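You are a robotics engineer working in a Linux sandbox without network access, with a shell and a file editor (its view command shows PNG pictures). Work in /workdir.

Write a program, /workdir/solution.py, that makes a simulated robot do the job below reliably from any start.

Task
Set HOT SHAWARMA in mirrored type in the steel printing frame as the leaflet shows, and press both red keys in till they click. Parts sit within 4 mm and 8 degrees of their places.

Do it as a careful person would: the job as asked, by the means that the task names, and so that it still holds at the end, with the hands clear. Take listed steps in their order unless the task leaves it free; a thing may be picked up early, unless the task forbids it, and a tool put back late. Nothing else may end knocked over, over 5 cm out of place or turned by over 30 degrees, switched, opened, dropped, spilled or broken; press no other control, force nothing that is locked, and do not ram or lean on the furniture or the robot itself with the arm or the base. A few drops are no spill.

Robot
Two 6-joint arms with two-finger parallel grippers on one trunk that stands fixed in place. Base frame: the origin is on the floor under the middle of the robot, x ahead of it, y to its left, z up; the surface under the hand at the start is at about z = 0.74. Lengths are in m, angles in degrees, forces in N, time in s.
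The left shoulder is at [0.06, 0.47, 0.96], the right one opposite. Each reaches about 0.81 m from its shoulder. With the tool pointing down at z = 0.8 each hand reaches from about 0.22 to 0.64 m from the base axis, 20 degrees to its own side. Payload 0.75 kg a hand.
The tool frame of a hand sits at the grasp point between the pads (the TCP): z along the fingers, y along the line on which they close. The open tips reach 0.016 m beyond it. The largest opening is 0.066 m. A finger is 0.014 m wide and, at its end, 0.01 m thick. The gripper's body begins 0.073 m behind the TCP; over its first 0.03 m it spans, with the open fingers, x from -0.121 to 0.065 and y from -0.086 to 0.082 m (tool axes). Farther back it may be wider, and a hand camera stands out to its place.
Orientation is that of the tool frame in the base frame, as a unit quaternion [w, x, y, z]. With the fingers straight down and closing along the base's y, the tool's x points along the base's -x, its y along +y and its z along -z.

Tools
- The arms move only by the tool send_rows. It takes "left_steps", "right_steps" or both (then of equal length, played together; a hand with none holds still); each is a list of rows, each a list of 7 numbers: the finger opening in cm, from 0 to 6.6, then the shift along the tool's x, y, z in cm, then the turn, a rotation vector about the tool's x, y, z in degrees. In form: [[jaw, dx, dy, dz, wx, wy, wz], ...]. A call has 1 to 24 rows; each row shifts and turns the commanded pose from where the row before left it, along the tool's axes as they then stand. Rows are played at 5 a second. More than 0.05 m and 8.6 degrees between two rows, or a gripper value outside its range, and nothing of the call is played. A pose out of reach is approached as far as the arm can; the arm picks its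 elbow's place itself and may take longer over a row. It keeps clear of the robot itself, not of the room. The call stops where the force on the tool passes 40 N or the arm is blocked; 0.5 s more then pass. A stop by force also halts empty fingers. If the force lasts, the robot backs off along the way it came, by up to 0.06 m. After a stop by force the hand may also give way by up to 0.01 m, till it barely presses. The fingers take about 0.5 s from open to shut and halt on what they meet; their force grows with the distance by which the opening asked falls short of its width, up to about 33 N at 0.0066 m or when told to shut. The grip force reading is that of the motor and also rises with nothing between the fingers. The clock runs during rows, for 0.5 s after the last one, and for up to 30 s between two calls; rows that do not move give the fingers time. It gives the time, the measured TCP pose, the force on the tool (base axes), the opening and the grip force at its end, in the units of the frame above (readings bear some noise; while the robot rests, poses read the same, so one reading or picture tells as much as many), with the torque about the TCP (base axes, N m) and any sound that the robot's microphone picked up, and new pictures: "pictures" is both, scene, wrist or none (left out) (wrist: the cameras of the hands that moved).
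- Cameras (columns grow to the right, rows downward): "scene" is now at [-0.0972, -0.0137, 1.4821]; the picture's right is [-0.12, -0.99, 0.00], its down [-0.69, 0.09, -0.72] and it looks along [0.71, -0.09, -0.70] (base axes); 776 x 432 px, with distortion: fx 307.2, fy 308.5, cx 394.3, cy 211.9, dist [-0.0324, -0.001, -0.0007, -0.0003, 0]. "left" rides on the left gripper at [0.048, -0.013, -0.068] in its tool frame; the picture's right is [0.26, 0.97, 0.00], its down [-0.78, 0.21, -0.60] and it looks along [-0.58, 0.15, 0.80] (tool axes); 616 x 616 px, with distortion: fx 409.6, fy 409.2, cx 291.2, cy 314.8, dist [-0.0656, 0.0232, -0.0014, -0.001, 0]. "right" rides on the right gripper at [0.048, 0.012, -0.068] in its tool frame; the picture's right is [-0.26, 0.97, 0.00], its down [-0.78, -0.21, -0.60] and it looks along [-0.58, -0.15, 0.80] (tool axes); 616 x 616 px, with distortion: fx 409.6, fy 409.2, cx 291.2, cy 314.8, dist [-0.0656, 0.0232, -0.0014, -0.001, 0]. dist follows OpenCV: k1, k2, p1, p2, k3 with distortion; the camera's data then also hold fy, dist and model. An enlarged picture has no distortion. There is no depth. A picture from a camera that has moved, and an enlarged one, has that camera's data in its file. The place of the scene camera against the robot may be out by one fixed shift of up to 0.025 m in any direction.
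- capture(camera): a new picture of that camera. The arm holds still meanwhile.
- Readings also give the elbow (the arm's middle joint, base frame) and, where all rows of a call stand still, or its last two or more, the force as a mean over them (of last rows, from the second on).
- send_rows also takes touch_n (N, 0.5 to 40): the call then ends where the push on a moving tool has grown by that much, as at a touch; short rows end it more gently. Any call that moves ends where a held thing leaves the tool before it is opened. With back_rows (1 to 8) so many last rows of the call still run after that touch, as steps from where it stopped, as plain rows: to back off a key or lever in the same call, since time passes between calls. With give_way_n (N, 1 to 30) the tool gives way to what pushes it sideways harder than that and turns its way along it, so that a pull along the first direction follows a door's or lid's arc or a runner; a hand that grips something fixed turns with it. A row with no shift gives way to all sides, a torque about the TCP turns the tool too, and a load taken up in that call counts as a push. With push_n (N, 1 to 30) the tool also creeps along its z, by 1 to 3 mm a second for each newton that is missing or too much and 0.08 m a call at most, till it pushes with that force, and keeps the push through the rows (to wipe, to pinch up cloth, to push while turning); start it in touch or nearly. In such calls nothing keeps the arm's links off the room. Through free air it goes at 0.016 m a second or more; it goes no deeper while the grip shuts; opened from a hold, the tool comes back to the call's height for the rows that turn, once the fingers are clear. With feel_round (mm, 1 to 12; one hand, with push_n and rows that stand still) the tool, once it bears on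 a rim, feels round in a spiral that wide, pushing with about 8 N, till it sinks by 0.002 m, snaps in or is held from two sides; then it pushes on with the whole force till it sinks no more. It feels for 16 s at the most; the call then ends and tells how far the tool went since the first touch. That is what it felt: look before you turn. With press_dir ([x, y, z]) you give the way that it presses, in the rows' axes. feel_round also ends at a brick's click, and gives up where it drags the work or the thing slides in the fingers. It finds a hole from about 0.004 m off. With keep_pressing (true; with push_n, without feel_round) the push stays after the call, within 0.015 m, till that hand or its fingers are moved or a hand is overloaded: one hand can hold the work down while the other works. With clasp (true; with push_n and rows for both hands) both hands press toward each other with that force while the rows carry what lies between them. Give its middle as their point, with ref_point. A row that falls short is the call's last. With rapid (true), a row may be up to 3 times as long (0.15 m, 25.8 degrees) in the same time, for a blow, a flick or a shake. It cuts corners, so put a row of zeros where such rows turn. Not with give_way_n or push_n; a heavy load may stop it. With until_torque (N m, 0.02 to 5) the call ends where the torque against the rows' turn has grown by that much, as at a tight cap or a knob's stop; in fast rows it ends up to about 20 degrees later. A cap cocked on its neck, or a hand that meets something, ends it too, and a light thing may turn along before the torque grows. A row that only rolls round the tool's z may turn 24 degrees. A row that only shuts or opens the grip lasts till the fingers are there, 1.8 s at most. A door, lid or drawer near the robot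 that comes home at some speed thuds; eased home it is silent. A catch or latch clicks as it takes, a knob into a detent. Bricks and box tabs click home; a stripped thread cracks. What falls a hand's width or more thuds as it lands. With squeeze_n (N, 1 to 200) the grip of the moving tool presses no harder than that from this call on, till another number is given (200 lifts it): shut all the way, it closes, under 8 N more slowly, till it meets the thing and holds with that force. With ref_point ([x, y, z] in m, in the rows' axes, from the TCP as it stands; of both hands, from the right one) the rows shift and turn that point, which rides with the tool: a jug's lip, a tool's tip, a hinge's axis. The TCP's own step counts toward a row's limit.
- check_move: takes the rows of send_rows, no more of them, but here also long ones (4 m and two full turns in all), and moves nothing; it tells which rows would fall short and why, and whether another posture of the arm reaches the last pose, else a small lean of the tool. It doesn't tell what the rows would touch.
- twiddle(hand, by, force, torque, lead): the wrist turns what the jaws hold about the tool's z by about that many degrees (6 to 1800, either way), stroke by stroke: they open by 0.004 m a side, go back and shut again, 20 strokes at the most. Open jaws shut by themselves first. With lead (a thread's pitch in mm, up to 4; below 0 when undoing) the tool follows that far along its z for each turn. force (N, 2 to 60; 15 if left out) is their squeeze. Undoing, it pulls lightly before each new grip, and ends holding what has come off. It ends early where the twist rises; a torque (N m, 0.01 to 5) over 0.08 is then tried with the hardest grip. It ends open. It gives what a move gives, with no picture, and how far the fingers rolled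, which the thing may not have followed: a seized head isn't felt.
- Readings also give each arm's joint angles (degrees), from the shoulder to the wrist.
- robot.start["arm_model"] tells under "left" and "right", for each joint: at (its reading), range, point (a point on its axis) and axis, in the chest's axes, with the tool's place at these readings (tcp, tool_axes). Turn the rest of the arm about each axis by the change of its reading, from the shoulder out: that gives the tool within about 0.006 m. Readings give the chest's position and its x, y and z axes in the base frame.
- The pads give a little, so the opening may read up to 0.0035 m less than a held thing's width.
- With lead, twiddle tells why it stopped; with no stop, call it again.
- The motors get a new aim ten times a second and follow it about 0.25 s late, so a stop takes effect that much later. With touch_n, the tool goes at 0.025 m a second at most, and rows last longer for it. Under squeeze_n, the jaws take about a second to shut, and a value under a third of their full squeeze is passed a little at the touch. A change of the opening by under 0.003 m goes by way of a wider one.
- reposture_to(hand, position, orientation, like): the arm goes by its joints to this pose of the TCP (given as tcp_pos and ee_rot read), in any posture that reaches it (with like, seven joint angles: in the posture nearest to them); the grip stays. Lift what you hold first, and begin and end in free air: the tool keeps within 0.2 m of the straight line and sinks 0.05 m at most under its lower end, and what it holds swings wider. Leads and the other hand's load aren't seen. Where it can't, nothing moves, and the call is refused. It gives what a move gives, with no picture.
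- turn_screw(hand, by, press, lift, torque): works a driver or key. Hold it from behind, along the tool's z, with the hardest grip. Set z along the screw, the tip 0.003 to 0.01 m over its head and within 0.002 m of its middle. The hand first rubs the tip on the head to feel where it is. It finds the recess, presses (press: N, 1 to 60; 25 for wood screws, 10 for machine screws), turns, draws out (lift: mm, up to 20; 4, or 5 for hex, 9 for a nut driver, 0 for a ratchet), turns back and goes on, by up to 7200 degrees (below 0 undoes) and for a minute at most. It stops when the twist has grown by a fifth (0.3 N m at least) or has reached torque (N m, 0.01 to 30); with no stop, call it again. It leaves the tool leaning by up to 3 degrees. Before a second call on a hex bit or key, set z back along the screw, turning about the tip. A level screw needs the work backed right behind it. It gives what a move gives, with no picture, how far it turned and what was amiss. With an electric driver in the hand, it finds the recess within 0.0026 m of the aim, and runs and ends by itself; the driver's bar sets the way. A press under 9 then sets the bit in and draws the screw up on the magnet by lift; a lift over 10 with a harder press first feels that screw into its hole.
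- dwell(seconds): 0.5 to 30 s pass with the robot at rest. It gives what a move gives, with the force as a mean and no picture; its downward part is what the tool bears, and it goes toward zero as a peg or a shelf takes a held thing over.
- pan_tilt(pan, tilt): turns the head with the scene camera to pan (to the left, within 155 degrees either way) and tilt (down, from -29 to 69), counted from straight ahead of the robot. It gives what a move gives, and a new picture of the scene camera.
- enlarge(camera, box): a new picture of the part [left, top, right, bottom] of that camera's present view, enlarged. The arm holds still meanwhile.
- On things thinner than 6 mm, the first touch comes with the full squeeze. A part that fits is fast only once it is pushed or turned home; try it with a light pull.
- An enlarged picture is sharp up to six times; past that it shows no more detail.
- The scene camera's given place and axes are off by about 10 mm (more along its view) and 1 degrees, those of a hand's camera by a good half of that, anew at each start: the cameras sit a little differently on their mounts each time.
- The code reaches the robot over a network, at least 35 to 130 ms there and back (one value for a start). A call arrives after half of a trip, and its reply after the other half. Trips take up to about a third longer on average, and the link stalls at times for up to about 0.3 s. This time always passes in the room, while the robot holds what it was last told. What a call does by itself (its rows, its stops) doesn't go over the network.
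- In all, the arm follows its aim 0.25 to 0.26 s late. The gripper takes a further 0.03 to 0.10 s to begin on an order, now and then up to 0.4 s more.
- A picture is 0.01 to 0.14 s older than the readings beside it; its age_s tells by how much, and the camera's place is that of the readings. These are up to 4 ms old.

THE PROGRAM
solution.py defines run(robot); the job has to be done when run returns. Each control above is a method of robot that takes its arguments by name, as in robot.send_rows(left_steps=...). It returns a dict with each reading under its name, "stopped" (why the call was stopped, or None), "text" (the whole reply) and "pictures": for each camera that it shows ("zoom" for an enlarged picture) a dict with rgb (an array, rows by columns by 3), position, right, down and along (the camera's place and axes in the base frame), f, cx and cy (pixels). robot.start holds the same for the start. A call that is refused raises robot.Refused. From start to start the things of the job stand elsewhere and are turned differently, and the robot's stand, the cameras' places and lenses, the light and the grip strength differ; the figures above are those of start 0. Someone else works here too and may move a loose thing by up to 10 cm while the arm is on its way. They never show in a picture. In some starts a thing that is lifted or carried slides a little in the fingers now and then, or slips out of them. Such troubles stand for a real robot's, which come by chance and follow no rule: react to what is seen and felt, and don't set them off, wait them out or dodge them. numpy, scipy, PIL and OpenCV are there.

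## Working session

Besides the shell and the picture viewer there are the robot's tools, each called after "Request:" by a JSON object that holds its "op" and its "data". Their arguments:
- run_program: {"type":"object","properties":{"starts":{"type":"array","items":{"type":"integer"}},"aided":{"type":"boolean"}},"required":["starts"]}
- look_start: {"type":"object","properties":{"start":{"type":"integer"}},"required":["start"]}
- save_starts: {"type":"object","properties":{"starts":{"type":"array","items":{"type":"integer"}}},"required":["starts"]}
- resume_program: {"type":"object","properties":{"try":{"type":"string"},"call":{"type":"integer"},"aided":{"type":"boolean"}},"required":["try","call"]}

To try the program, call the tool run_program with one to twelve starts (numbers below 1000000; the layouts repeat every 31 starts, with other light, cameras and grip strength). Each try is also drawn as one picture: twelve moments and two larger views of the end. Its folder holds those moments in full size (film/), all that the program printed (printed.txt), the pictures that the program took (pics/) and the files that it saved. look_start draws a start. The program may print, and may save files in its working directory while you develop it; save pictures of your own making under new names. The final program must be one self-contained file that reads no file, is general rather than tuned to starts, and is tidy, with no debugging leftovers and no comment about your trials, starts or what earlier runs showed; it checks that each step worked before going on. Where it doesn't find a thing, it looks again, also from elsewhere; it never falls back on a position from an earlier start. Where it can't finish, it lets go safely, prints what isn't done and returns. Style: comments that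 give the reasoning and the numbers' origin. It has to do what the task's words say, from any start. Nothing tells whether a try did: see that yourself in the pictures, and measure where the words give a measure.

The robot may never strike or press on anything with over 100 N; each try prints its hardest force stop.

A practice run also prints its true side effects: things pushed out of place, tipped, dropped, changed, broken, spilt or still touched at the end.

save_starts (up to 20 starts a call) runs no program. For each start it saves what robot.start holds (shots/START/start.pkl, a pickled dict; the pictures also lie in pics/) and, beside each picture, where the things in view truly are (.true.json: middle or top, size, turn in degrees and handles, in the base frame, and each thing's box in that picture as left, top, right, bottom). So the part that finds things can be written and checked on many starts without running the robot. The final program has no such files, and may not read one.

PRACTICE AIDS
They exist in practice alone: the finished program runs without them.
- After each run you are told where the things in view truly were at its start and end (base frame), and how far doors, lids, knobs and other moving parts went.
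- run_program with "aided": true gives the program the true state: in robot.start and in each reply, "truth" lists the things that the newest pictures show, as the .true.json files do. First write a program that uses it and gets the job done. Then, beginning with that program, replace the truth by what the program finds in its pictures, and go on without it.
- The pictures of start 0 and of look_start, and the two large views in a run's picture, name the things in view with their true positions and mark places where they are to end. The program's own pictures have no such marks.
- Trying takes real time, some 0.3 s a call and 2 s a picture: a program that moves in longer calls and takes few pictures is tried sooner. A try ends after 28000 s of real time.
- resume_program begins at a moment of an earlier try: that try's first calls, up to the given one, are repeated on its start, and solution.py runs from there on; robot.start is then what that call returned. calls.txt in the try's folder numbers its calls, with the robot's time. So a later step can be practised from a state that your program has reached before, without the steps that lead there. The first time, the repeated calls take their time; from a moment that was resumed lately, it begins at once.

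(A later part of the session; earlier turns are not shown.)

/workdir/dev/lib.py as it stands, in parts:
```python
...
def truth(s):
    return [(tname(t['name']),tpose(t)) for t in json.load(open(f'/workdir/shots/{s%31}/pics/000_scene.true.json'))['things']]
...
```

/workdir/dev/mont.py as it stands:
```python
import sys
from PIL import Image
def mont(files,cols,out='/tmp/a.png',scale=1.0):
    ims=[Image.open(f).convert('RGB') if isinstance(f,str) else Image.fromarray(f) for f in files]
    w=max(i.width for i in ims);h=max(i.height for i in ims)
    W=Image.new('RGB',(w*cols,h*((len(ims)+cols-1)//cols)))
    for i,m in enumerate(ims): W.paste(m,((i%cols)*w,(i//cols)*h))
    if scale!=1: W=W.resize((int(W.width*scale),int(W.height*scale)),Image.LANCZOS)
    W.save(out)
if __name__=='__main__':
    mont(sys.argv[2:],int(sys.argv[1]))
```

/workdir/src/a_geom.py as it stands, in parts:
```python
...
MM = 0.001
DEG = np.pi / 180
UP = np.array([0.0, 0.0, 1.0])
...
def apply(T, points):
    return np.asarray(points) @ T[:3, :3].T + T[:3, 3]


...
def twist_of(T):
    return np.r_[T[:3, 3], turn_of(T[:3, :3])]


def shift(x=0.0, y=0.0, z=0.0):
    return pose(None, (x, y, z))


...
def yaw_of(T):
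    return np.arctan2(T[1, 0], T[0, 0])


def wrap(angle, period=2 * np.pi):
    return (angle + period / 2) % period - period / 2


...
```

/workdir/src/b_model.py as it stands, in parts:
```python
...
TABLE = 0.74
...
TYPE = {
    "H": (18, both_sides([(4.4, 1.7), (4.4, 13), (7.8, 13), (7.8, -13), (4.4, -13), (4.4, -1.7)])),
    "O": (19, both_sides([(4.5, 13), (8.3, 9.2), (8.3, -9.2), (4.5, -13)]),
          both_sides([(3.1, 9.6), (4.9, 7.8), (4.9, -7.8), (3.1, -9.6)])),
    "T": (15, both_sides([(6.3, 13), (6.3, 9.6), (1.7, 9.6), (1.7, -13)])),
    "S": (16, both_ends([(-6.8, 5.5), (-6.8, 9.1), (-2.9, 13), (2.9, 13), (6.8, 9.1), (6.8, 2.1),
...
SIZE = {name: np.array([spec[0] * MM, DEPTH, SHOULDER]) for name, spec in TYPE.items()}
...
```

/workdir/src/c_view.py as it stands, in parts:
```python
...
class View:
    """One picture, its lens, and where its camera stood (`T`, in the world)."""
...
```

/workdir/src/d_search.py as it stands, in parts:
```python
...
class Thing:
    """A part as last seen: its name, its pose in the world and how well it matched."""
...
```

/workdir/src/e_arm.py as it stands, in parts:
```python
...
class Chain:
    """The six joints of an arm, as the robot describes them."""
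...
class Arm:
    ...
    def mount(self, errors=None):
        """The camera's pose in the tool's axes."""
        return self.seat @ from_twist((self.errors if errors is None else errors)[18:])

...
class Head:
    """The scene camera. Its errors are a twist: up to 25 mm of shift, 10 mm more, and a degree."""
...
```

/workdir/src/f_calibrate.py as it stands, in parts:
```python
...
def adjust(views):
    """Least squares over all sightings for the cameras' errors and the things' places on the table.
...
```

```bash
cd /workdir && cat src/f_calibrate.py src/g_space.py dev/x4.py dev/lib.py
```

```text
# ----------------------------------------------------------------------------
# Calibration. The readings are off by degrees and the slots leave 0.6 mm, so the
# errors of both arms and of the scene camera are worked out from pictures of the parts.
# ----------------------------------------------------------------------------

def adjust(views):
    """Least squares over all sightings for the cameras' errors and the things' places on the table.
    view.sightings maps a thing, or None for the hand's own fingers, to its Fit."""
    owners = list(dict.fromkeys(view.owner for view in views))
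    things = list(dict.fromkeys(thing for view in views for thing in view.sightings if thing))
    flat = np.eye(6)[:, [0, 1, 5]]
    # Each picture may be off by itself too, by what the model of the arm leaves out.
    doubts = ([owner.DOUBT for owner in owners] + [np.array([0.05, 0.05, 0.3])] * len(things)
              + [np.sqrt(np.diag(spread(0.25, 0.05)))] * len(views))
    ends = np.cumsum([len(d) for d in doubts])
    part = {key: slice(end - len(d), end) for key, d, end in zip(owners + things + views, doubts, ends)}
    prior, x = np.concatenate(doubts) ** -2, np.zeros(ends[-1])
    for owner in owners:
        x[part[owner]] = owner.errors
    starts = {thing: thing.T for thing in things}
    for tolerance in (1e4, 1e3, 100, 20, 10):
        H, g = np.diag(prior), -prior * x
        for view in views:
            owner = view.owner
            T = owner.camera(view)
            slope = np.array([twist_of(inv(T) @ owner.camera(view, owner.errors + 1e-5 * e))
                              for e in np.eye(len(owner.errors))]).T / 1e-5
            view.T = T @ from_twist(x[part[view]])
            for thing, fit in view.sightings.items():
                seen = inv(view.T) @ thing.T if thing else inv(owner.mount())
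                J = np.zeros((6, len(x)))
                if thing:
                    J[:, part[thing]], J[:, part[view]] = flat, -adjoint(inv(seen))
                    J[:, part[owner]] = J[:, part[view]] @ slope
                else:
                    J[:, part[owner]][:, -6:] = -adjoint(inv(seen))
                miss = twist_of(inv(seen) @ fit.free)
                # A wrong fit, or a thing that has been moved, loses its say step by step.
                fit.misfit = miss @ fit.weight @ miss
                weighted = J.T @ fit.weight / (1 + fit.misfit / tolerance)
                H, g = H + weighted @ J, g + weighted @ miss
        x += np.linalg.solve(H, g)
        for owner in owners:
            owner.errors = x[part[owner]].copy()
        for thing in things:
            thing.T = starts[thing] @ from_twist(flat @ x[part[thing]])


def fit_fingers(arm, view):
    """The tool's pose in the camera's axes: first the shift that puts the most contrast
    across the fingers' outline, then the fit."""
    edges, tool = finger_edges(arm.width), inv(arm.mount())
    light = np.log(cv2.GaussianBlur(view.light, (0, 0), 3))
    moves = np.array(list(itertools.product(range(-16, 17), range(-16, 17), range(-26, 27, 2)))) * MM
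    contrast = 0
    for side in (-1, 1):
        points = apply(tool, edges[::4, :3] + side * 1.5 * MM * edges[::4, 6:9])
        pixels = np.int32(np.clip(view.project(points + moves[:, None]), 0, view.size - 1))
        contrast = contrast - side * light[pixels[..., 1], pixels[..., 0]].mean(1)
    return Fit(view, lambda eye: edges, shift(*moves[contrast.argmax()]) @ tool, spread(3, 0.5), 10, 0 * view.hidden)


def facing_like(name, T, other):
    """T, turned round if the part looks the same both ways and that brings it nearer the other pose."""
    return T @ spin(z=np.pi) if name in SAME_BOTH_WAYS and T[:3, 0] @ other[:3, 0] < 0 else T


def sight(view, things, slip):
    """Fits every thing that should be in the picture, if it is within `slip` of its place."""
    sightings = {}
    for thing in things:
        seen = inv(view.T) @ thing.T
        near = view.owner.__class__ is Head or 0.04 < seen[2, 3] < 0.3
        if near and view.inside(view.project(apply(seen, corners(thing.name)))).sum() >= (2 if thing.name in ("frame", "bar") else 6):
            fit = fit_part(view, thing.name, seen, spread(slip / MM, 2), np.clip(slip * view.f[0] / seen[2, 3], 4, 16))
            if fit.good(0.45 if thing.name == "frame" else 0.65):
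                sightings[thing] = fit
    return sightings


def add_hand_view(views, view, things):
    """Brings one more picture of a hand's camera into the calibration."""
    fingers = fit_fingers(view.owner, view)
    own = {None: fingers} if fingers.good(0.75) else {}
    if own:
        view.owner.hide_fingers(view, fingers.T)
    # The letters are told apart by their faces, so they are recognised however far off the readings are.
    view.sightings = dict(own)
    for found in find_type(view, view.T[:2, 3] - 0.2, view.T[:2, 3] + 0.2, spread([0, 0, 10], [4, 4, 0])):
        known = min(things, key=lambda t: np.linalg.norm(t.at - found.at) + (t.name != found.name))
        T = facing_like(found.name, found.T, known.T)
        if (known.name == found.name and found.score > 0.65 and np.linalg.norm(known.at - found.at) < 0.07
                and abs(wrap(yaw_of(T) - yaw_of(known.T))) < 15 * DEG):
            view.sightings[known] = fit_part(view, known.name, inv(view.T) @ T, spread(3, 3), 4)
    views.append(view)
    adjust(views)
    view.sightings = {**own, **view.sightings, **sight(view, things, 3 * MM)}
    adjust(views)


# ----------------------------------------------------------------------------
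# Free space
# ----------------------------------------------------------------------------

FIELD = np.array([(0.19, -0.46), (0.74, 0.40)])    # the part of the table that the hands can work on


@functools.cache
def hand_points(opening):
    """Points on the underside of a hand (tool's axes): fingers, body and camera."""
    points = []
    for back, half, thick in np.array([(0, 7, 10), (6, 7, 10), (14, 9, 10), (24, 12, 12), (40, 17, 18), (60, 23, 32)]) * MM:
        points += [(x, side * (opening / 2 + y), TIP - back) for side in (-1, 1)
                   for x in np.linspace(-half, half, 4) for y in np.linspace(0, thick, 3)]
    points += itertools.product(np.linspace(-0.121, 0.065, 14), np.linspace(-0.086, 0.086, 13), (-0.073, -0.1))
    points += itertools.product((0.055, 0.07), np.linspace(-0.036, 0.036, 7), (-0.055,))
    return np.array(points)


class Space:
    """How high things stand on the table. Clutter of unknown shape is taken to fill all room,
    up to 48 mm, through which no camera has yet seen bare table."""

    def __init__(self):
        self.grid = Grid(FIELD[0] - 0.15, FIELD[1] + 0.15, 2.5 * MM)
        self.levels = np.arange(1, 9) * 6 * MM
        self.points = np.float32([self.grid.points(TABLE + z - 3 * MM) for z in self.levels])
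        self.solid = np.ones(self.points.shape[:3], bool)
        self.tall = np.zeros(self.solid.shape[1:], bool)

    def footprint(self, thing, margin):
        mask = np.zeros(self.tall.shape, np.uint8)
        cells = self.grid.cells(apply(thing.T, corners(thing.name, margin)))
        return cv2.fillConvexPoly(mask, cv2.convexHull(np.int32(np.round(cells * 16))), 1, shift=4) > 0

    def carve(self, view, things):
        """Clears the room in front of bare table, and in front of and round the known parts."""
        depth = np.where(cv2.erode(np.uint8(view.table), np.ones((3, 3))), np.inf, 0)
        for thing in things:
            seen = apply(inv(view.T) @ thing.T, corners(thing.name, 1.5 * MM))
            if seen[:, 2].min() > 0.02:
                covered = view.cover(np.zeros_like(view.hidden), seen, 2) > 0
                depth[covered] = np.maximum(depth[covered], seen[:, 2].mean() + (0.1 if thing.name in ("frame", "bar") else 0.005))
            self.solid[:, self.footprint(thing, 4 * MM)] = False
        depth[view.hidden > 0] = 0
        seen = apply(inv(view.T), self.points[self.solid])
        pixels = view.project(seen)
        ok = view.inside(pixels) & (seen[:, 2] > 0.02)
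        ok[ok] = seen[ok, 2] < depth[np.int32(pixels[ok, 1] + 0.5), np.int32(pixels[ok, 0] + 0.5)]
        self.solid[self.solid] = ~ok

    def note_leaflets(self, view):
        """Large white sheets at the back stand upright, so the hands must keep off them at any height."""
        paper = np.uint8(view.plan(view.white, self.grid, TABLE) > 0.5) * (self.grid.xs > 0.52)
        paper = cv2.morphologyEx(paper, cv2.MORPH_CLOSE, np.ones((7, 7)))
        paper = cv2.morphologyEx(paper, cv2.MORPH_OPEN, np.ones((25, 3)))
        self.tall |= np.maximum.accumulate(paper, axis=1) > 0

    def heights(self, things):
        """A function that tells how deep points lie in what stands on the table, grown by a margin."""
        top = np.float32(np.cumprod(self.solid, 0).sum(0) * 6 * MM)
        top = cv2.morphologyEx(top, cv2.MORPH_OPEN, np.ones((3, 3)))
        top[self.tall] = 0.3
        for thing in things:
            where = self.footprint(thing, 0)
            top[where] = np.maximum(top[where], apply(thing.T, corners(thing.name))[:, 2].max() - TABLE)

        @functools.cache
        def grown(margin):
            size = 2 * round(margin / self.grid.cell) + 1
            return cv2.dilate(top, cv2.getStructuringElement(cv2.MORPH_ELLIPSE, (size, size))) + TABLE

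        def depth(points, margin):
            cells = np.int32(np.clip(self.grid.cells(points) + 0.5, 0, np.array(top.shape[::-1]) - 1))
            return (grown(margin)[cells[..., 1], cells[..., 0]] - points[..., 2]).max(-1)
        return depth

def survey(head):
    slack=spread([0,0,3],[.5,.5,0])
    views=[head.look(*FIELD)]
    things=[]
    rough=find_frame(views[0],*FIELD)
    things.append(Thing('frame',rough.T))
    things+=find_plain(views[0],'bar',*FIELD,slack)
    (x0,y0),(x1,y1)=FIELD
    for xs in ((x0,.46),(.40,x1)):
        for ys in ((y0,.03),(-.07,y1)):
            v=head.look(*zip(xs,ys));views.append(v)
            things+=find_type(v,*FIELD,slack)+find_plain(v,'key',*FIELD,slack)
    return views,without_doubles(things)

def run(robot):
    import pickle,time
    np.set_printoptions(suppress=True,linewidth=200,precision=2)
    arms=[Arm(robot,s) for s in('right','left')]
    def park(a): a.go(shift(z=max(0,.9-a.tool[2,3]))@a.tool,hand_pose((.3,.52*np.sign(a.chain.shoulder[1]),1.02),0))
    for a in arms: park(a)
    head=Head(robot);t=time.time()
    views,things=survey(head);print(time.time()-t,[t.name for t in things])
    for v in views: v.sightings=sight(v,things,4*MM)
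    adjust(views)
    for a in arms:
        sh=a.chain.shoulder
        near=[t for t in things if np.linalg.norm(t.at[:2]-sh[:2])<.66]
        F=[t for t in things if t.name=='frame'][0]
        blocks=[t for t in near if t.name in TYPE]
        mid=np.mean([t.at for t in blocks],0)
        ext=lambda d:max(blocks,key=lambda t:t.at[:2]@d).at
        sg=np.sign(sh[1])
        for i,(p,rel,tilt) in enumerate([(mid,0,0),(mid,70,15),(ext((1,0)),-30,25),(ext((0,sg)),-110,0),(F.at,-60,0),(F.at,120,0),(ext((0,-sg)),20,30),(F.at,-130,10)]):
            while True:
                az=np.arctan2(p[1]-sh[1],p[0]-sh[0]);h=az+rel*DEG*sg
                T=hand_pose((p[0]-.02*np.cos(h),p[1]-.02*np.sin(h),.85),h,np.array([np.sin(az),-np.cos(az),0])*tilt*DEG)
                if np.linalg.norm(a.chain.to_wrist(T))<.585: break
                p=p+(sh-p)*.02
            a.opening=(66,66,30,66,45,66,66,30)[i]*MM
            r=a.go(T);v=a.look();T0=v.T;t=time.time();add_hand_view(views,v,things)
            print(a.side[0],i,r['stopped'],(a.miss(T)*1000).round(0),'pred',(twist_of(inv(T0@shift(z=.1))@v.T@shift(z=.1))/np.r_[[MM]*3,[DEG]*3]).round(1),'%.1fs'%(time.time()-t),len(v.sightings),np.median([f.misfit for f in v.sightings.values()]).round(1),None in v.sightings)
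        a.opening=WIDEST;park(a)
        print(a.errors/a.DOUBT)
    for v in views: v.owner=getattr(v.owner,'side','head');del v.smooth,v.light
    pickle.dump(([(v.owner,v.rgb,v.T,v.given,v.f,v.centre,v.dist,v.hidden,getattr(v,'q',None),{(things.index(t) if t else None):(f.free,f.weight,f.misfit,f.share) for t,f in v.sightings.items()}) for v in views],[(t.name,t.T) for t in things],[(a.errors,a.seat) for a in arms],robot.start['arm_model']),open('log.pkl','wb'))
import glob,pickle,json,sys
exec(''.join(open(f).read() for f in sorted(glob.glob('/workdir/src/*.py'))),globals())
np.set_printoptions(suppress=True,linewidth=200,precision=3)
from mont import mont
def tname(n):
    if n.startswith('letter'): return n.split()[1].upper()
    return {'steel printing frame':'frame','yellow spacing bar':'bar','spit picture block':'spit','red locking key':'key'}.get(n)
def tpose(t): return shift(t['centre'][0],t['centre'][1],TABLE)@spin(z=t['yaw']*DEG)
def truth(s):
    return [(tname(t['name']),tpose(t)) for t in json.load(open(f'/workdir/shots/{s%31}/pics/000_scene.true.json'))['things']]
def draw(im,view,name,T,col=(0,0,255),r=0):
    E=part_edges(name,inv(T)[:3,3]);Q=apply(T,E[:,:3]);u=view.project(Q[Q[:,2]>.015])
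    for x in u[view.inside(u)]: cv2.circle(im,(int(round(x[0])),int(round(x[1]))),r,col,-1)
    return im
```

View /workdir/start0/pics/000_scene.png

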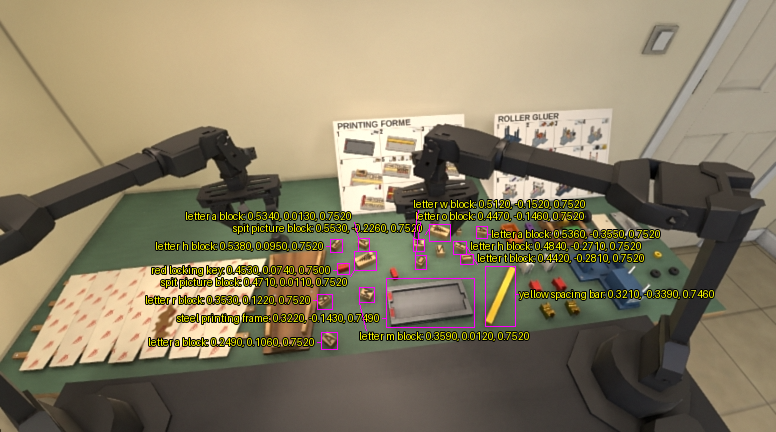

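```bash
cd /workdir && ls runs runs/011_start0 runs/011_start0/pics && cat runs/011_start0/printed.txt && cat dev/t15.py dev/t16.py dev/mont.py && cat shots/0/pics/000_scene.true.json | head -c 1500
```

```text
runs:
002_start1
003_start0
004_start0
005_start0
006_start0
007_start1
007_start11
007_start13
007_start9
008_start1
008_start9
009_start9
010_start1
010_start11
010_start9
011_start0
011_start12
011_start5

runs/011_start0:
calls.txt
film
film.png
log.pkl
pics
printed.txt
solution.py

runs/011_start0/pics:
000_left.json
000_left.png
000_right.json
000_right.png
000_scene.json
000_scene.png
004_scene.json
004_scene.png
005_zoom.json
005_zoom.png
006_zoom.json
006_zoom.png
007_zoom.json
007_zoom.png
008_zoom.json
008_zoom.png
010_zoom.json
010_zoom.png
013_right.json
013_right.png
016_right.json
016_right.png
019_right.json
019_right.png
021_right.json
021_right.png
024_right.json
024_right.png
028_right.json
028_right.png
031_right.json
031_right.png
034_right.json
034_right.png
039_left.json
039_left.png
042_left.json
042_left.png
045_left.json
045_left.png
048_left.json
048_left.png
051_left.json
051_left.png
055_left.json
055_left.png
058_left.json
058_left.png
062_left.json
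062_left.png
30.7994966506958 ['frame', 'key', 'A', 'key', 'N', 'bar', 'A', 'E', 'T', 'O', 'R', 'S', 'spit', 'H', 'W', 'A', 'M', 'H', 'spit', 'T']
r 0 None [ -8. -11.   0.] pred [-9.7 -4.8  7.4  1.6  0.4 -1.9] 2.0s 8 5.4 True
r 1 None [ 2. 18. -1.] pred [ 16.1 -13.6  -4.7   0.2  -0.2   0.6] 3.0s 9 3.3 True
r 2 None [11. -6.  2.] pred [-14.1   0.2   2.6   0.2  -0.5  -1.3] 1.7s 1 1.9 False
r 3 None [-4. -1.  2.] pred [ 3.5  4.5 -1.7  0.2 -0.7 -0.1] 3.2s 8 2.9 True
r 4 None [-4. -1. -4.] pred [-0.5 -1.   1.8  0.2  0.   0. ] 2.5s 2 14.5 True
r 5 None [1. 1. 0.] pred [ 0.4  0.3 -0.3  0.  -0.1 -0.1] 4.1s 5 3.6 True
r 6 None [-2. -2.  2.] pred [-0.9  1.8 -0.8 -0.1 -0.  -0.1] 8.1s 3 3.1 True
r 7 None [ 1. -1. -3.] pred [ 1.  -2.7 -1.4  0.5  0.4  0.3] 5.7s 2 59.6 True
[ 0.01  0.71 -2.57 -0.1   1.35 -0.58  0.   -0.14  1.18  0.2  -0.67 -0.   -0.23 -0.24 -1.62 -0.59  0.29  0.   -0.22  0.55  1.23 -0.31 -0.52 -0.04]
l 0 None [-4. -1.  4.] pred [ 0.9  2.3 -6.5 -0.4  0.4 -4.8] 7.1s 5 7.0 True
l 1 None [-2. -6.  2.] pred [-3.8 -7.5 -4.   0.4 -0.1 -1. ] 7.0s 6 3.4 True
l 2 None [ 7.  2. -1.] pred [ 7.9  0.7  5.8 -0.2 -0.4  0.5] 6.7s 3 11.9 True
l 3 None [ 1. -4. -0.] pred [ 2.6  2.2 -0.5 -0.5 -0.5 -0.6] 6.0s 4 2.9 True
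l 4 None [-4.  2. -3.] pred [-0.4  0.1 -0.7 -0.  -0.   0. ] 5.3s 1 5.1 True
l 5 None [ 9. -1.  3.] pred [-10.7   0.7  -2.2   0.5   0.2   1.1] 5.6s 5 9.5 True
l 6 None [-0. -3. -1.] pred [-0.9 -2.   1.9 -0.2 -0.  -0.3] 6.9s 7 9.7 True
l 7 None [ 1.  0. -1.] pred [ 0.6 -2.9 -0.6  0.4 -0.2  0.1] 7.3s 2 59.3 True
[-0.45 -1.12 -1.3   0.89 -0.42  0.83  0.   -0.01  3.42  0.61 -0.66 -0.    0.15 -0.27 -0.83  1.35  2.53  0.12 -0.07 -0.32 -0.19  0.6   0.13  0.11]
from lib import *
from scipy.linalg import sqrtm
for s in (1,9,11,13):
    W,out=pickle.load(open(f'cal{s}.pkl','rb'));out=[o for o in out if len(o['fits'])>=4]
    Ts=[w[1].copy() for w in W];nl=len(W);n=3*nl+6*len(out);E=np.eye(6)[:,[0,1,5]]
    for it in range(8):
        H=np.zeros((n,n));g=np.zeros(n);chi=[];dep=[]
        for k,w in enumerate(W):
            P=np.diag(1/(np.array([.4*MM,.4*MM,.4*DEG])*(1 if w[2] else 10))**2);r=twist_of(inv(Ts[k])@w[1])[[0,1,5]]
            H[3*k:3*k+3,3*k:3*k+3]+=P;g[3*k:3*k+3]+=P@r
        for i,o in enumerate(out):
            for k,T,Wt,pull,sh in o['fits']:
                X=inv(o['C'])@Ts[k];r=twist_of(inv(X)@T);J=np.zeros((6,n));J[:,3*k:3*k+3]=E;J[:,3*nl+6*i:3*nl+6*i+6]=-adjoint(inv(X))
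                r=r+np.linalg.solve(Wt+np.linalg.inv(spread(30,30)),pull)
                c=r@Wt@r;wt=1/(1+c/10);H+=wt*J.T@Wt@J;g+=wt*J.T@Wt@r;chi.append(c)
                if W[k][0] in TYPE and X[2,3]<.17 and sh>.85: dep.append(np.linalg.norm(T[:3,3])/np.linalg.norm(X[:3,3]))
        d=np.linalg.solve(H,g)
        for k in range(nl): Ts[k]=Ts[k]@from_twist(E@d[3*k:3*k+3])
        for i,o in enumerate(out): o['C']=o['C']@from_twist(d[3*nl+6*i:3*nl+6*i+6])
    Cv=np.linalg.inv(H)
    for i,o in enumerate(out): o['cov']=Cv[3*nl+6*i:3*nl+6*i+6,3*nl+6*i:3*nl+6*i+6]
    print(s,'chi',np.percentile(chi,(25,50,75,90)),'depth ratio',np.percentile(dep,(10,50,90)),'lm',np.array([twist_of(inv(w[1])@T)[[0,1,5]]/[MM,MM,DEG] for w,T in zip(W,Ts) if w[2]]).std(0))
    print(np.median([np.sqrt(np.diag(o['cov']))/np.r_[[MM]*3,[DEG]*3] for o in out],0))
    pickle.dump((Ts,out),open(f'ba{s}.pkl','wb'))
from lib import *
from scipy.optimize import least_squares
K=[0,1,3,4,5,6]
class Kin:
    def __init__(s,m):
        s.at=np.radians(np.array(m['at'])[K]);s.pt=np.array(m['point'])[K]+[0,0,.96];s.ax=np.array(m['axis'])[K];s.ax/=np.linalg.norm(s.ax,axis=1)[:,None]
        s.T0=pose(Rotation.from_matrix(np.array(m['tool_axes']).T).as_matrix(),np.array(m['tcp'])+[0,0,.96])
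    def fk(s,q):
        T=np.eye(4);A=[];P=[]
        for a,p,d in zip(s.ax,s.pt,q-s.at):
            A.append(T[:3,:3]@a);P.append(apply(T,p));R=turn(a*d);T=T@pose(R,p-R@p)
        return T@s.T0,np.array(A),np.array(P)
def grav(F,A,P):
    m=[(1,(P[1]+P[2])/2,.8),(2,(P[2]+P[4])/2,.9),(4,(P[4]+F[:3,3])/2,1.0)]
    return np.array([sum(A[j]@np.cross(c-P[j],[0,0,-9.8*w]) for k,c,w in m if k>=j) for j in range(6)])
U=np.r_[[MM]*3,[DEG]*3]
DATA=[]
for s in (1,9,11,13):
    st=pickle.load(open(f'../runs/007_start{s}/start.pkl','rb'));Ts,out=pickle.load(open(f'ba{s}.pkl','rb'))
    for side in('right','left'):
        k=Kin(st['arm_model'][side]);O=[o for o in out if o['side']==side]
        for o in O:
            o['q']=np.radians(np.array(o['r'][side+'_joint angles'])[K]);o['F'],o['A'],o['P']=k.fk(o['q']);o['tau']=grav(o['F'],o['A'],o['P'])
        DATA.append((s,side,k,O))
def pred(k,o,x,use):
    dq=x[:6]*DEG
    if 'g' in use: dq=dq+x[18:24]*DEG*o['tau']/[1,5,3,.5,.5,.5]
    if 's' in use: dq=dq+x[24:30]*DEG*(o['q']-k.at)
    if 'c' in use: dq=dq+x[30:36]*DEG*np.sin(2*o['q'])+x[36:42]*DEG*np.cos(2*o['q'])
    F=k.fk(o['q']+dq)[0]@inv(o['F'])
    B=np.eye(4)
    if 'b' in use: B=shift(*k.pt[1])@from_twist(x[12:18]*U)@shift(*-k.pt[1])
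    return B@F@o['given']@from_twist(x[6:12]*U)
PR=np.r_[[3]*6,8,8,12,.7,.7,.7,[3]*3,[.5]*3,[1]*6,[.7]*6,[.4]*12]
def err(k,o,x,use):
    C=pred(k,o,x,use);T=shift(0,0,.1)
    e=twist_of(inv(C@T)@o['C']@T);R=C[:3,:3];return np.r_[R@e[:3],R@e[3:]]/U
if __name__=='__main__':
  for use in ('','g','gb','gbs','gbsc'):
    print('==',use)
    for s,side,k,O in DATA:
        f=lambda x:np.r_[np.concatenate([err(k,o,x,use)/[.5,.5,.5,.15,.15,.15] for o in O]),x/PR]
        r=least_squares(f,np.zeros(42),loss='soft_l1',f_scale=2,max_nfev=12);x=r.x
        E=np.array([err(k,o,x,use) for o in O])
        print(s,side[0],len(O),'rms',(1.48*np.median(np.abs(E),0)).round(2),'off',x[:6].round(1),'mount',x[6:12].round(1),*(['g',x[18:24].round(1)] if use=='g' else []),*(['b',x[12:18].round(1)] if use=='gb' else []),*(['s',x[24:30].round(1)] if use=='gbs' else []))
import sys
from PIL import Image
def mont(files,cols,out='/tmp/a.png',scale=1.0):
    ims=[Image.open(f).convert('RGB') if isinstance(f,str) else Image.fromarray(f) for f in files]
    w=max(i.width for i in ims);h=max(i.height for i in ims)
    W=Image.new('RGB',(w*cols,h*((len(ims)+cols-1)//cols)))
    for i,m in enumerate(ims): W.paste(m,((i%cols)*w,(i//cols)*h))
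    if scale!=1: W=W.resize((int(W.width*scale),int(W.height*scale)),Image.LANCZOS)
    W.save(out)
if __name__=='__main__':
    mont(sys.argv[2:],int(sys.argv[1]))
{"time_s": 0.0, "things": [{"name": "steel printing frame", "centre": [0.322, -0.143, 0.749], "size": [0.206, 0.106, 0.018], "yaw": -89.0, "tilt": 0, "foot_top_z": [0.74, 0.758], "box": [386, 278, 474, 327]}, {"name": "yellow spacing bar", "centre": [0.321, -0.339, 0.746], "size": [0.193, 0.016, 0.012], "yaw": -40.0, "tilt": 0, "foot_top_z": [0.74, 0.752], "box": [485, 266, 515, 326]}, {"name": "spit picture block", "centre": [0.553, -0.226, 0.752], "size": [0.055, 0.03, 0.023], "yaw": 56.0, "tilt": 0, "foot_top_z": [0.74, 0.763], "box": [429, 224, 450, 241]}, {"name": "letter h block", "centre": [0.538, 0.095, 0.752], "size": [0.018, 0.03, 0.023], "yaw": -126.0, "tilt": 0, "foot_top_z": [0.74, 0.763], "box": [330, 239, 342, 252]}, {"name": "letter o block", "centre": [0.447, -0.146, 0.752], "size": [0.019, 0.03, 0.023], "yaw": -126.0, "tilt": 0, "foot_top_z": [0.74, 0.763], "box": [415, 255, 426, 269]}, {"name": "letter t block", "centre": [0.442, -0.281, 0.752], "size": [0.015, 0.03, 0.023], "yaw": -179.0, "tilt": 0, "foot_top_z": [0.74, 0.763], "box": [460, 254, 473, 264]}, {"name": "spit picture block", "centre": [0.471, 0.011, 0.752], "size": [0.055, 0.03, 0.023], "yaw": -67.0, "tilt": 0, "foot_top_z": [0.74, 0.763], "box": [354, 251, 376, 270]}, {"name": "letter s block", "centre": [0.592, -0.15, 0.752], "size": [0.016, 0.03, 0.023], "yaw": 66.0, "tilt": 0, "foot_top_z": [0.74, 0.763]}, {"name": "letter h block", "centre": [0.484, -0.271, 0.752], "size": [0.018, 0.03, 0
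```

```bash
cd /workdir/dev && cat > rl.py <<'EOF'
from lib import *
class Dummy: pass
def load011(s):
    V,TH,A,model=pickle.load(open(f'/workdir/runs/011_start{s}/log.pkl','rb'))
    things=[Thing(n,T) for n,T in TH]
    arms={}
    for side,(e,seat) in zip(('right','left'),A):
        a=Arm.__new__(Arm);a.side=side;a.chain=Chain(model[side],shift(0,0,.96));a.errors=e.copy();a.seat=seat;arms[side]=a
    h=Head.__new__(Head);h.errors=np.zeros(6);arms['head']=h
    views=[]
    for o,rgb,T,given,f,c,dist,hid,q,S in V:
        v=View(dict(rgb=rgb,f=f[0],fy=f[1],cx=c[0],cy=c[1],dist=dist,right=given[:3,0],down=given[:3,1],along=given[:3,2],position=given[:3,3]))
        v.T=T;v.hidden=hid;v.q=q;v.owner=arms[o];v.sightings={}
        for k,(free,w,m,sh) in S.items():
            F=Dummy();F.free=F.T=free;F.weight=w;F.misfit=m;F.share=sh;v.sightings[None if k is None else things[k]]=F
        views.append(v)
    return views,things,arms
U=np.r_[[MM]*3,[DEG]*3]
EOF
cat > t22.py <<'EOF'
from rl import *
for s in (0,5,12):
    views,things,arms=load011(s)
    tr=truth(s)
    print('==',s)
    for t in things:
        c=[T for n,T in tr if n==t.name and np.linalg.norm(T[:3,3]-t.at)<.03]
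        if c: print(t.name,((t.at-c[0][:3,3])[:2]*1000).round(1),round(wrap(yaw_of(t.T)-yaw_of(c[0]),np.pi)/DEG,1),end=' | ')
    print()
    for i,v in enumerate(views):
        print(i,getattr(v.owner,'side','head'),' '.join('%s:%.0f(%.2f)'%(t.name if t else 'fing',f.misfit,f.share) for t,f in v.sightings.items()))
EOF
python3 t22.py
```

```text
== 0
frame [ 2.8 -3.3] -1.2 | key [ 6.8 -5.5] -1.1 | A [ 4.9 -7.3] -0.1 | bar [ 2.2 -6.3] -0.7 | A [ 5.4 -4.1] -1.4 | T [ 0.5 -6. ] -0.5 | O [ 2.8 -6.7] -1.1 | R [ 4.9 -4.7] -0.3 | S [ 2.6 -8.3] -0.9 | spit [ 4.9 -5.9] -1.0 | H [ 5.9 -7. ] -0.3 | W [ 2.9 -7.2] -0.8 | A [-0.9 -7.8] -0.9 | M [ 4.5 -4.7] -0.1 | H [ 1.  -7.5] -0.7 | spit [ 1.6 -7.8] -0.9 | 
0 head frame:99(0.68) key:12(1.00) A:1(0.78) key:13(0.90) N:2(0.67) bar:19(1.00) A:5(0.88) E:1(0.72) T:1(0.80) O:2(0.75) R:1(0.77) H:1(0.73) W:1(0.66) A:1(0.66) M:1(0.79)
1 head frame:349(0.67) key:15(1.00) N:4(0.86) bar:76(0.99) T:2(0.86) O:2(0.83) spit:1(0.75) W:7(0.79) M:1(0.76) H:2(0.72)
2 head key:35(1.00) A:15(0.95) R:2(0.91) spit:1(0.72) M:2(0.77)
3 head A:2(0.93) key:23(1.00) N:4(0.84) E:1(0.90) T:2(0.84) O:2(0.86) S:1(0.87) spit:1(0.71) W:3(0.78) A:1(0.81) H:2(0.72) spit:2(0.74)
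4 head key:50(1.00) A:2(0.93) spit:2(0.67) H:1(0.83)
5 right fing:17(1.00) N:3(1.00) O:20(0.92) A:19(0.89) S:0(0.93) H:3(0.78) W:1(0.96) spit:2(1.00)
6 right fing:20(0.99) O:3(0.99) N:8(0.98) W:1(0.95) spit:2(0.89) S:1(0.93) E:2(0.80) A:22(0.66) H:1(0.86)
7 right S:1(0.92)
8 right fing:9(1.00) T:2(0.99) A:3(0.97) E:1(0.94) H:36(0.85) N:8(0.66) S:1(0.71) spit:3(0.72)
9 right fing:19(0.98) frame:24(0.58)
10 right fing:8(1.00) T:6(0.94) frame:45(0.91) bar:90(0.95) H:3(0.88)
11 right fing:8(1.00) R:5(0.79) key:24(1.00)
12 right fing:32(0.97) frame:97(0.77)
13 left fing:15(1.00) M:10(0.94) spit:1(0.79) A:5(0.88) key:37(0.99)
14 left fing:18(0.93) spit:3(0.88) R:33(0.90) H:8(0.81) key:32(1.00) A:2(0.87)
15 left fing:215(0.76) H:13(0.96) A:10(0.89)
16 left fing:5(0.91) A:41(0.92) R:49(0.86) M:9(0.97)
17 left fing:5(1.00)
18 left fing:8(0.98) M:8(0.90) frame:109(0.77) key:66(1.00) A:16(0.91)
19 left fing:9(0.99) spit:5(0.85) A:1(0.91) H:18(0.87) key:65(0.96) O:21(0.89) W:31(0.80)
20 left fing:10(0.97) frame:109(0.72)
== 5
frame [1.5 3.3] 0.4 | T [1.9 3.7] 0.8 | W [3.8 1.6] 0.5 | key [2.8 4.5] 1.0 | H [4.  0.6] 0.3 | A [3.6 2.8] 0.8 | bar [3.5 1.8] 0.2 | H [0.5 5.1] 0.6 | S [3.7 2.2] 0.4 | A [3.  4.8] 0.5 | spit [0.1 4.4] 0.0 | A [0.1 4.9] -0.0 | M [1.4 4. ] 0.8 | R [3.8 2.8] 1.8 | O [0.8 4.3] 0.8 | spit [1.9 3.8] 0.7 | 
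0 head frame:36(0.75) T:1(0.87) key:9(1.00) W:2(0.95) key:37(0.94) H:1(0.75) A:0(0.84) bar:24(0.98) N:4(0.69) H:2(0.73) S:2(0.82) A:4(0.89) spit:1(0.76) A:1(0.73) M:0(0.72) O:1(0.74) spit:1(0.65)
1 head frame:4998(0.53) key:20(1.00) W:3(0.95) H:2(0.89) A:1(0.94) bar:126(1.00) N:3(0.91) S:3(0.90)
2 head frame:221(0.73) T:1(0.93) key:17(1.00) key:11(0.96) N:4(0.91) spit:3(0.88) A:2(0.84) M:4(0.79)
3 head frame:38(0.98) key:39(1.00) A:2(0.95) bar:34(1.00) N:2(0.87) S:3(0.92) E:3(0.83) R:12(0.85) spit:2(0.77)
4 head frame:6(0.94) T:3(0.94) key:32(0.99) key:15(0.95) N:1(0.91) H:2(0.92) A:11(0.91) A:4(0.85) M:2(0.83) O:1(0.81) spit:1(0.76)
5 right fing:18(0.93) A:24(0.95) N:260(0.70) E:63(0.84) frame:45(0.91) key:354(1.00) bar:17(0.96) R:8(1.00)
6 right fing:19(1.00) A:2(0.98) N:1(0.86) E:3(0.87) R:4(0.79) bar:145(1.00) spit:6(0.97)
7 right fing:17(0.99) E:34(0.86) spit:164(0.96)
8 right fing:8(0.90) S:4(0.97) W:4(0.97) A:6(0.89) H:15(0.80) bar:86(0.96)
9 right fing:12(0.93) T:9(0.94) frame:29(0.77)
10 right fing:15(1.00) T:5(0.97) frame:46(0.99) key:58(0.99) bar:111(1.00)
11 right fing:13(1.00) T:33(0.97) N:11(0.99) M:7(0.81) key:256(0.97) A:3(0.89) A:2(0.70) O:3(0.76) spit:10(0.98)
12 right fing:24(0.98) T:16(0.94) frame:94(0.57)
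13 left fing:24(0.99) M:23(0.97) O:5(0.89) A:6(0.80) spit:203(0.86) key:351(1.00) H:1(0.87)
14 left fing:28(1.00) M:26(0.98) H:11(0.83) O:3(0.81) key:62(0.91) A:11(0.96)
15 left fing:135(0.84) O:5(0.91) H:5(0.89)
16 left fing:12(1.00) A:2(0.95) spit:11(0.78) M:2(0.73)
17 left fing:18(0.94) T:6(0.97) frame:8(0.98) bar:38(1.00)
18 left fing:7(0.90) frame:34(0.80)
19 left fing:8(1.00) N:2(0.92) A:1(0.86) spit:10(0.72) A:3(0.91) E:5(0.68)
20 left fing:94(0.85) frame:61(0.86) bar:65(1.00)
== 12
frame [7.9 4.1] -0.2 | T [9.1 4.1] 0.7 | A [8.6 5.3] -0.1 | spit [7.  4.5] -0.7 | spit [9.5 4.2] 0.5 | W [9.2 4.5] -0.2 | S [9.7 3.9] 0.3 | O [8.2 4.7] 0.4 | A [8.8 5.2] 0.6 | H [8.4 5.1] 0.5 | key [7.7 4.6] -0.7 | R [8.3 4.2] 0.2 | A [9.4 3.8] 0.7 | H [9.5 4.6] 0.4 | M [7.5 4.6] 0.7 | bar [9.  3.7] -0.2 | 
0 head frame:60(0.88) N:2(0.73) T:1(0.93) A:0(0.87) spit:10(0.82) spit:1(0.79) key:6(1.00) W:1(0.82) S:1(0.83) O:3(0.84) A:1(0.91) H:1(0.79) key:13(0.96) E:1(0.80) R:1(0.75) A:1(0.78) H:4(0.78) M:2(0.74) bar:2(0.71)
1 head frame:90(0.73) N:4(0.95) S:2(0.91) bar:3(0.84)
2 head frame:204(0.79) N:0(0.98) spit:58(0.96) O:10(0.88) key:40(0.94) R:6(0.93) M:3(0.84)
3 head frame:14(0.79) N:2(0.95) T:0(0.97) spit:8(0.92) W:1(0.92) S:3(0.92) E:2(0.91) A:0(0.92) H:8(0.86) bar:11(0.97)
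4 head frame:72(0.86) N:1(0.96) T:1(0.99) A:1(0.96) key:31(1.00) O:13(0.92) A:3(0.94) H:7(0.88) R:5(0.93) A:2(0.95)
5 right fing:64(1.00) spit:5(0.95) E:3(0.95) N:9(0.86) A:7(0.87) H:4(0.78) T:2(0.98) W:5(0.96)
6 right fing:56(0.97) E:9(0.99) T:6(0.95) A:15(0.87) W:10(0.82) H:6(0.79) spit:7(0.93) bar:53(1.00)
7 right H:17(0.82) W:3(0.79) A:1(1.00)
8 right fing:8(1.00) S:8(0.97) spit:9(0.80) E:9(0.83) T:10(0.96) bar:56(0.99)
9 right fing:8(0.97) frame:37(0.98)
10 right fing:10(0.99) N:31(0.75) frame:17(0.80) bar:22(0.70)
11 right fing:11(0.98) T:6(0.92) N:2(0.86) E:2(0.76) A:1(0.82) A:1(0.65) A:3(1.00)
12 right fing:28(0.94) frame:54(0.57) key:19(0.90)
13 left fing:8(0.97) O:6(0.96) A:1(0.90) H:2(0.71) A:16(0.69) key:8(1.00) R:5(0.93)
14 left fing:8(1.00) A:7(0.97) R:25(0.99) A:19(0.84) H:4(0.84) O:3(0.98)
15 left H:2(0.81) A:16(0.80) A:3(0.86)
16 left fing:3(0.92) O:92(0.92) M:5(0.75) spit:100(0.91) key:18(1.00) R:10(0.79)
17 left fing:6(0.85) N:2(0.79) frame:78(0.94)
18 left fing:3(0.94) frame:122(0.85)
19 left fing:6(0.97) A:1(0.95) H:1(0.88) A:2(0.85) A:7(0.90)
20 left frame:37(0.63) bar:59(0.98)
```

```bash
cd /workdir/dev && cat > t23.py <<'EOF'
from rl import *
import collections
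R=collections.defaultdict(list)
for s in (0,5,12):
    views,things,arms=load011(s)
    # letters only for depth; others only lateral
    for v in views:
        v.all=dict(v.sightings)
        v.sightings={t:f for t,f in v.sightings.items() if t and t.name in TYPE}
    adjust(views);adjust(views)
    print('==',s)
    for a in ('right','left'): print((arms[a].errors/Arm.DOUBT).round(1))
    for i,v in enumerate(views):
        print(i,getattr(v.owner,'side','head'),' '.join('%s:%.0f'%(t.name if t else 'fing',f.misfit) for t,f in v.sightings.items()),end=' || ')
        if None in v.all:
            print((twist_of(v.owner.mount()@v.all[None].free)/U).round(1),end='')
        print()
        if len(v.sightings)>=3:
            for t,f in v.all.items():
                if t:
                    P=v.T@f.free;o=v.T[:3,3];c=apply(P,SIZE[t.name][2]/2*UP)
                    R[t.name if t.name not in TYPE else 'type',getattr(v.owner,'side','head')!='head'].append((TABLE+SIZE[t.name][2]/2-o[2])/(c[2]-o[2]))
for k,v in R.items(): print(k,len(v),np.percentile(v,(10,50,90)))
EOF
python3 t23.py
```

```text
== 0
[-0.3 -0.3 -0.2 -0.1  0.7 -0.5  0.  -0.1 -0.1 -0.1 -0.  -0.  -0.1 -0.6  0.6 -1.1  1.3 -0.1 -0.3 -0.2  1.2 -0.6 -0.3 -0.3]
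[-0.3 -0.2 -0.1  1.  -0.4  0.7  0.  -0.1 -0.4  0.3 -0.9  0.  -0.2 -0.1  0.2  0.   1.5  0.1  0.  -1.  -0.4 -0.8  0.3  0. ]
0 head A:1 N:2 A:0 E:0 T:1 O:2 R:1 H:1 W:0 A:1 M:1 || 
1 head N:3 T:2 O:2 spit:0 W:5 M:0 H:1 || 
2 head A:1 R:1 spit:1 M:1 || 
3 head A:2 N:2 E:1 T:2 O:2 S:1 spit:0 W:4 A:2 H:2 spit:1 || 
4 head A:1 spit:0 H:1 || 
5 right N:2 O:2 A:10 S:3 H:4 W:2 spit:6 || [ 3.4  0.4  2.   0.   0.8 -0.2]
6 right O:1 N:4 W:2 spit:3 S:1 E:1 A:3 H:1 || [ 3.4  0.4  2.   0.   0.9 -0.2]
7 right S:0 || 
8 right T:3 A:1 E:1 H:26 N:4 S:3 spit:4 || [ 3.3  0.3  2.3 -0.   0.9 -0.3]
9 right  || [ 3.1  0.2  3.   0.1  0.4 -0.3]
10 right T:4 H:2 || [ 3.3  0.3  2.3  0.   0.8 -0.2]
11 right R:1 || [ 3.3  0.4  2.2  0.   0.8 -0.2]
12 right  || [ 2.9  0.2  3.6  0.2  0.2 -0.4]
13 left M:0 spit:2 A:0 || [ 4.3 -0.4 -0.9 -0.4 -0.3 -0.2]
14 left spit:1 R:1 H:3 A:1 || [ 4.3 -0.5 -1.  -0.6 -0.3 -0.3]
15 left H:1 A:2 || [ 6.  -2.1 -5.  -0.9 -0.4 -2.3]
16 left A:0 R:0 M:3 || [ 4.2 -0.3 -0.8 -0.2 -0.3 -0.1]
17 left  || [ 4.1 -0.4 -0.3 -0.8 -0.7 -0.3]
18 left M:1 A:2 || [ 4.1 -0.4 -0.7 -0.6 -0.2 -0.3]
19 left spit:2 A:0 H:1 O:5 W:6 || [ 4.2 -0.4 -0.8 -0.4 -0.3 -0.2]
20 left  || [ 3.8 -0.3  0.3 -1.  -1.1 -0.3]
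== 5
[-0.4  0.4 -0.2  0.8  0.  -1.   0.  -0.3 -0.7 -0.1  0.1  0.  -0.1 -0.6  0.7 -0.5 -0.1 -0.1  0.6 -0.1  0.3 -0.2 -0.1 -0.4]
[-0.1 -0.1 -0.4 -0.3  0.3  0.3 -0.   0.4 -0.5  0.   0.5  0.  -0.5  0.   0.9  0.1  0.4  0.  -0.8  0.9 -0.4 -0.  -0.1 -0. ]
0 head T:1 W:2 H:1 A:0 N:4 H:2 S:1 A:1 spit:2 A:1 M:1 O:1 spit:1 || 
1 head W:3 H:0 A:1 N:1 S:1 || 
2 head T:0 N:0 spit:0 A:0 M:1 || 
3 head A:2 N:1 S:1 E:3 R:1 spit:3 || 
4 head T:1 N:1 H:2 A:3 A:1 M:0 O:2 spit:1 || 
5 right A:1 N:3 E:2 R:1 || [3.  0.4 0.2 0.3 0.8 0.1]
6 right A:0 N:5 E:2 R:0 spit:8 || [3.  0.4 0.2 0.4 0.8 0.2]
7 right E:15 spit:24 || [ 2.7  0.2  1.3  0.8  0.1 -0.1]
8 right S:1 W:4 A:2 H:2 || [2.9 0.2 0.3 0.2 0.7 0. ]
9 right T:1 || [3.  0.3 0.5 0.6 0.4 0.1]
10 right T:1 || [3.  0.3 0.2 0.3 0.7 0.1]
11 right T:3 N:7 M:2 A:12 A:4 O:5 spit:11 || [3.  0.4 0.2 0.3 0.7 0.1]
12 right T:2 || [ 2.6  0.2  1.7  0.8 -0.   0. ]
13 left M:3 O:1 A:15 spit:28 H:1 || [ 3.3  0.5  3.3 -0.3  1.1  0.2]
14 left M:0 H:4 O:0 A:1 || [ 3.3  0.5  3.2 -0.3  1.   0.2]
15 left O:3 H:6 || [ 4.4 -0.7 -0.2 -0.3  0.4 -0.4]
16 left A:1 spit:2 M:1 || [ 3.2  0.5  3.5 -0.3  1.   0.1]
17 left T:0 || [ 3.4  0.6  3.4 -0.3  0.7  0.3]
18 left  || [ 3.1  0.6  3.7 -0.2  0.8  0.2]
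19 left N:3 A:1 spit:7 A:3 E:6 || [ 3.1  0.6  3.7 -0.3  0.9  0.2]
20 left  || [ 4.4 -0.6  0.  -0.1  0.1 -0.4]
== 12
[-0.1  0.4  0.1  0.5 -0.  -0.5  0.  -0.4 -0.9  0.1  0.2  0.   0.1 -0.3  0.6  0.6  0.8 -0.  -1.3 -0.4  0.1  0.4  0.2  0.1]
[-0.4 -0.1  0.   0.3  0.   1.2  0.   0.1 -0.6  0.   0.2 -0.  -0.7  0.8  0.7  0.   0.5  0.1 -0.4 -1.2 -0.9 -0.1  0.5  0.1]
0 head N:1 T:0 A:0 spit:3 spit:1 W:0 S:0 O:1 A:1 H:1 E:1 R:0 A:1 H:2 M:2 || 
1 head N:1 S:1 || 
2 head N:0 spit:20 O:2 R:0 M:7 || 
3 head N:1 T:1 spit:3 W:1 S:2 E:1 A:1 H:2 || 
4 head N:0 T:1 A:0 O:1 A:3 H:0 R:1 A:0 || 
5 right spit:3 E:2 N:4 A:2 H:1 T:1 W:2 || [ 3.7  0.2 -0.4 -0.3  0.3 -0.1]
6 right E:3 T:1 A:1 W:3 H:7 spit:4 || [ 3.6  0.2 -0.4 -0.3  0.5  0. ]
7 right H:8 W:6 A:0 || 
8 right S:2 spit:4 E:5 T:3 || [ 3.3  0.2  0.3 -0.2  0.4  0. ]
9 right  || [ 3.1  0.2  0.9 -0.  -0.3 -0. ]
10 right N:2 || [3.4 0.3 0.1 0.  0.3 0.2]
11 right T:3 N:4 E:3 A:2 A:0 A:1 || [ 3.4  0.3  0.2 -0.   0.4  0.2]
12 right  || [ 2.7  0.2  2.   0.2 -0.6  0. ]
13 left O:1 A:0 H:1 A:1 R:1 || [ 3.5 -0.7  2.3 -0.5 -0.2 -0.7]
14 left A:3 R:3 A:2 H:1 O:4 || [ 3.5 -0.7  2.4 -0.6 -0.3 -0.7]
15 left H:0 A:1 A:1 || 
16 left O:5 M:5 spit:20 R:2 || [ 3.5 -0.6  2.5 -0.4 -0.3 -0.5]
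17 left N:2 || [ 3.3 -0.6  3.  -0.9 -0.7 -0.6]
18 left  || [ 3.4 -0.7  2.6 -0.5 -0.3 -0.7]
19 left A:1 H:1 A:1 A:4 || [ 3.5 -0.7  2.3 -0.5 -0.3 -0.7]
20 left  || 
('frame', False) 11 [0.979 0.986 0.994]
('key', False) 18 [0.968 0.972 0.978]
('type', False) 109 [0.991 0.996 1.   ]
('bar', False) 7 [0.982 0.984 0.992]
('type', True) 121 [1.001 1.007 1.012]
('key', True) 9 [0.973 0.976 0.999]
('frame', True) 1 [0.998 0.998 0.998]
('bar', True) 5 [0.976 0.982 0.986]
```

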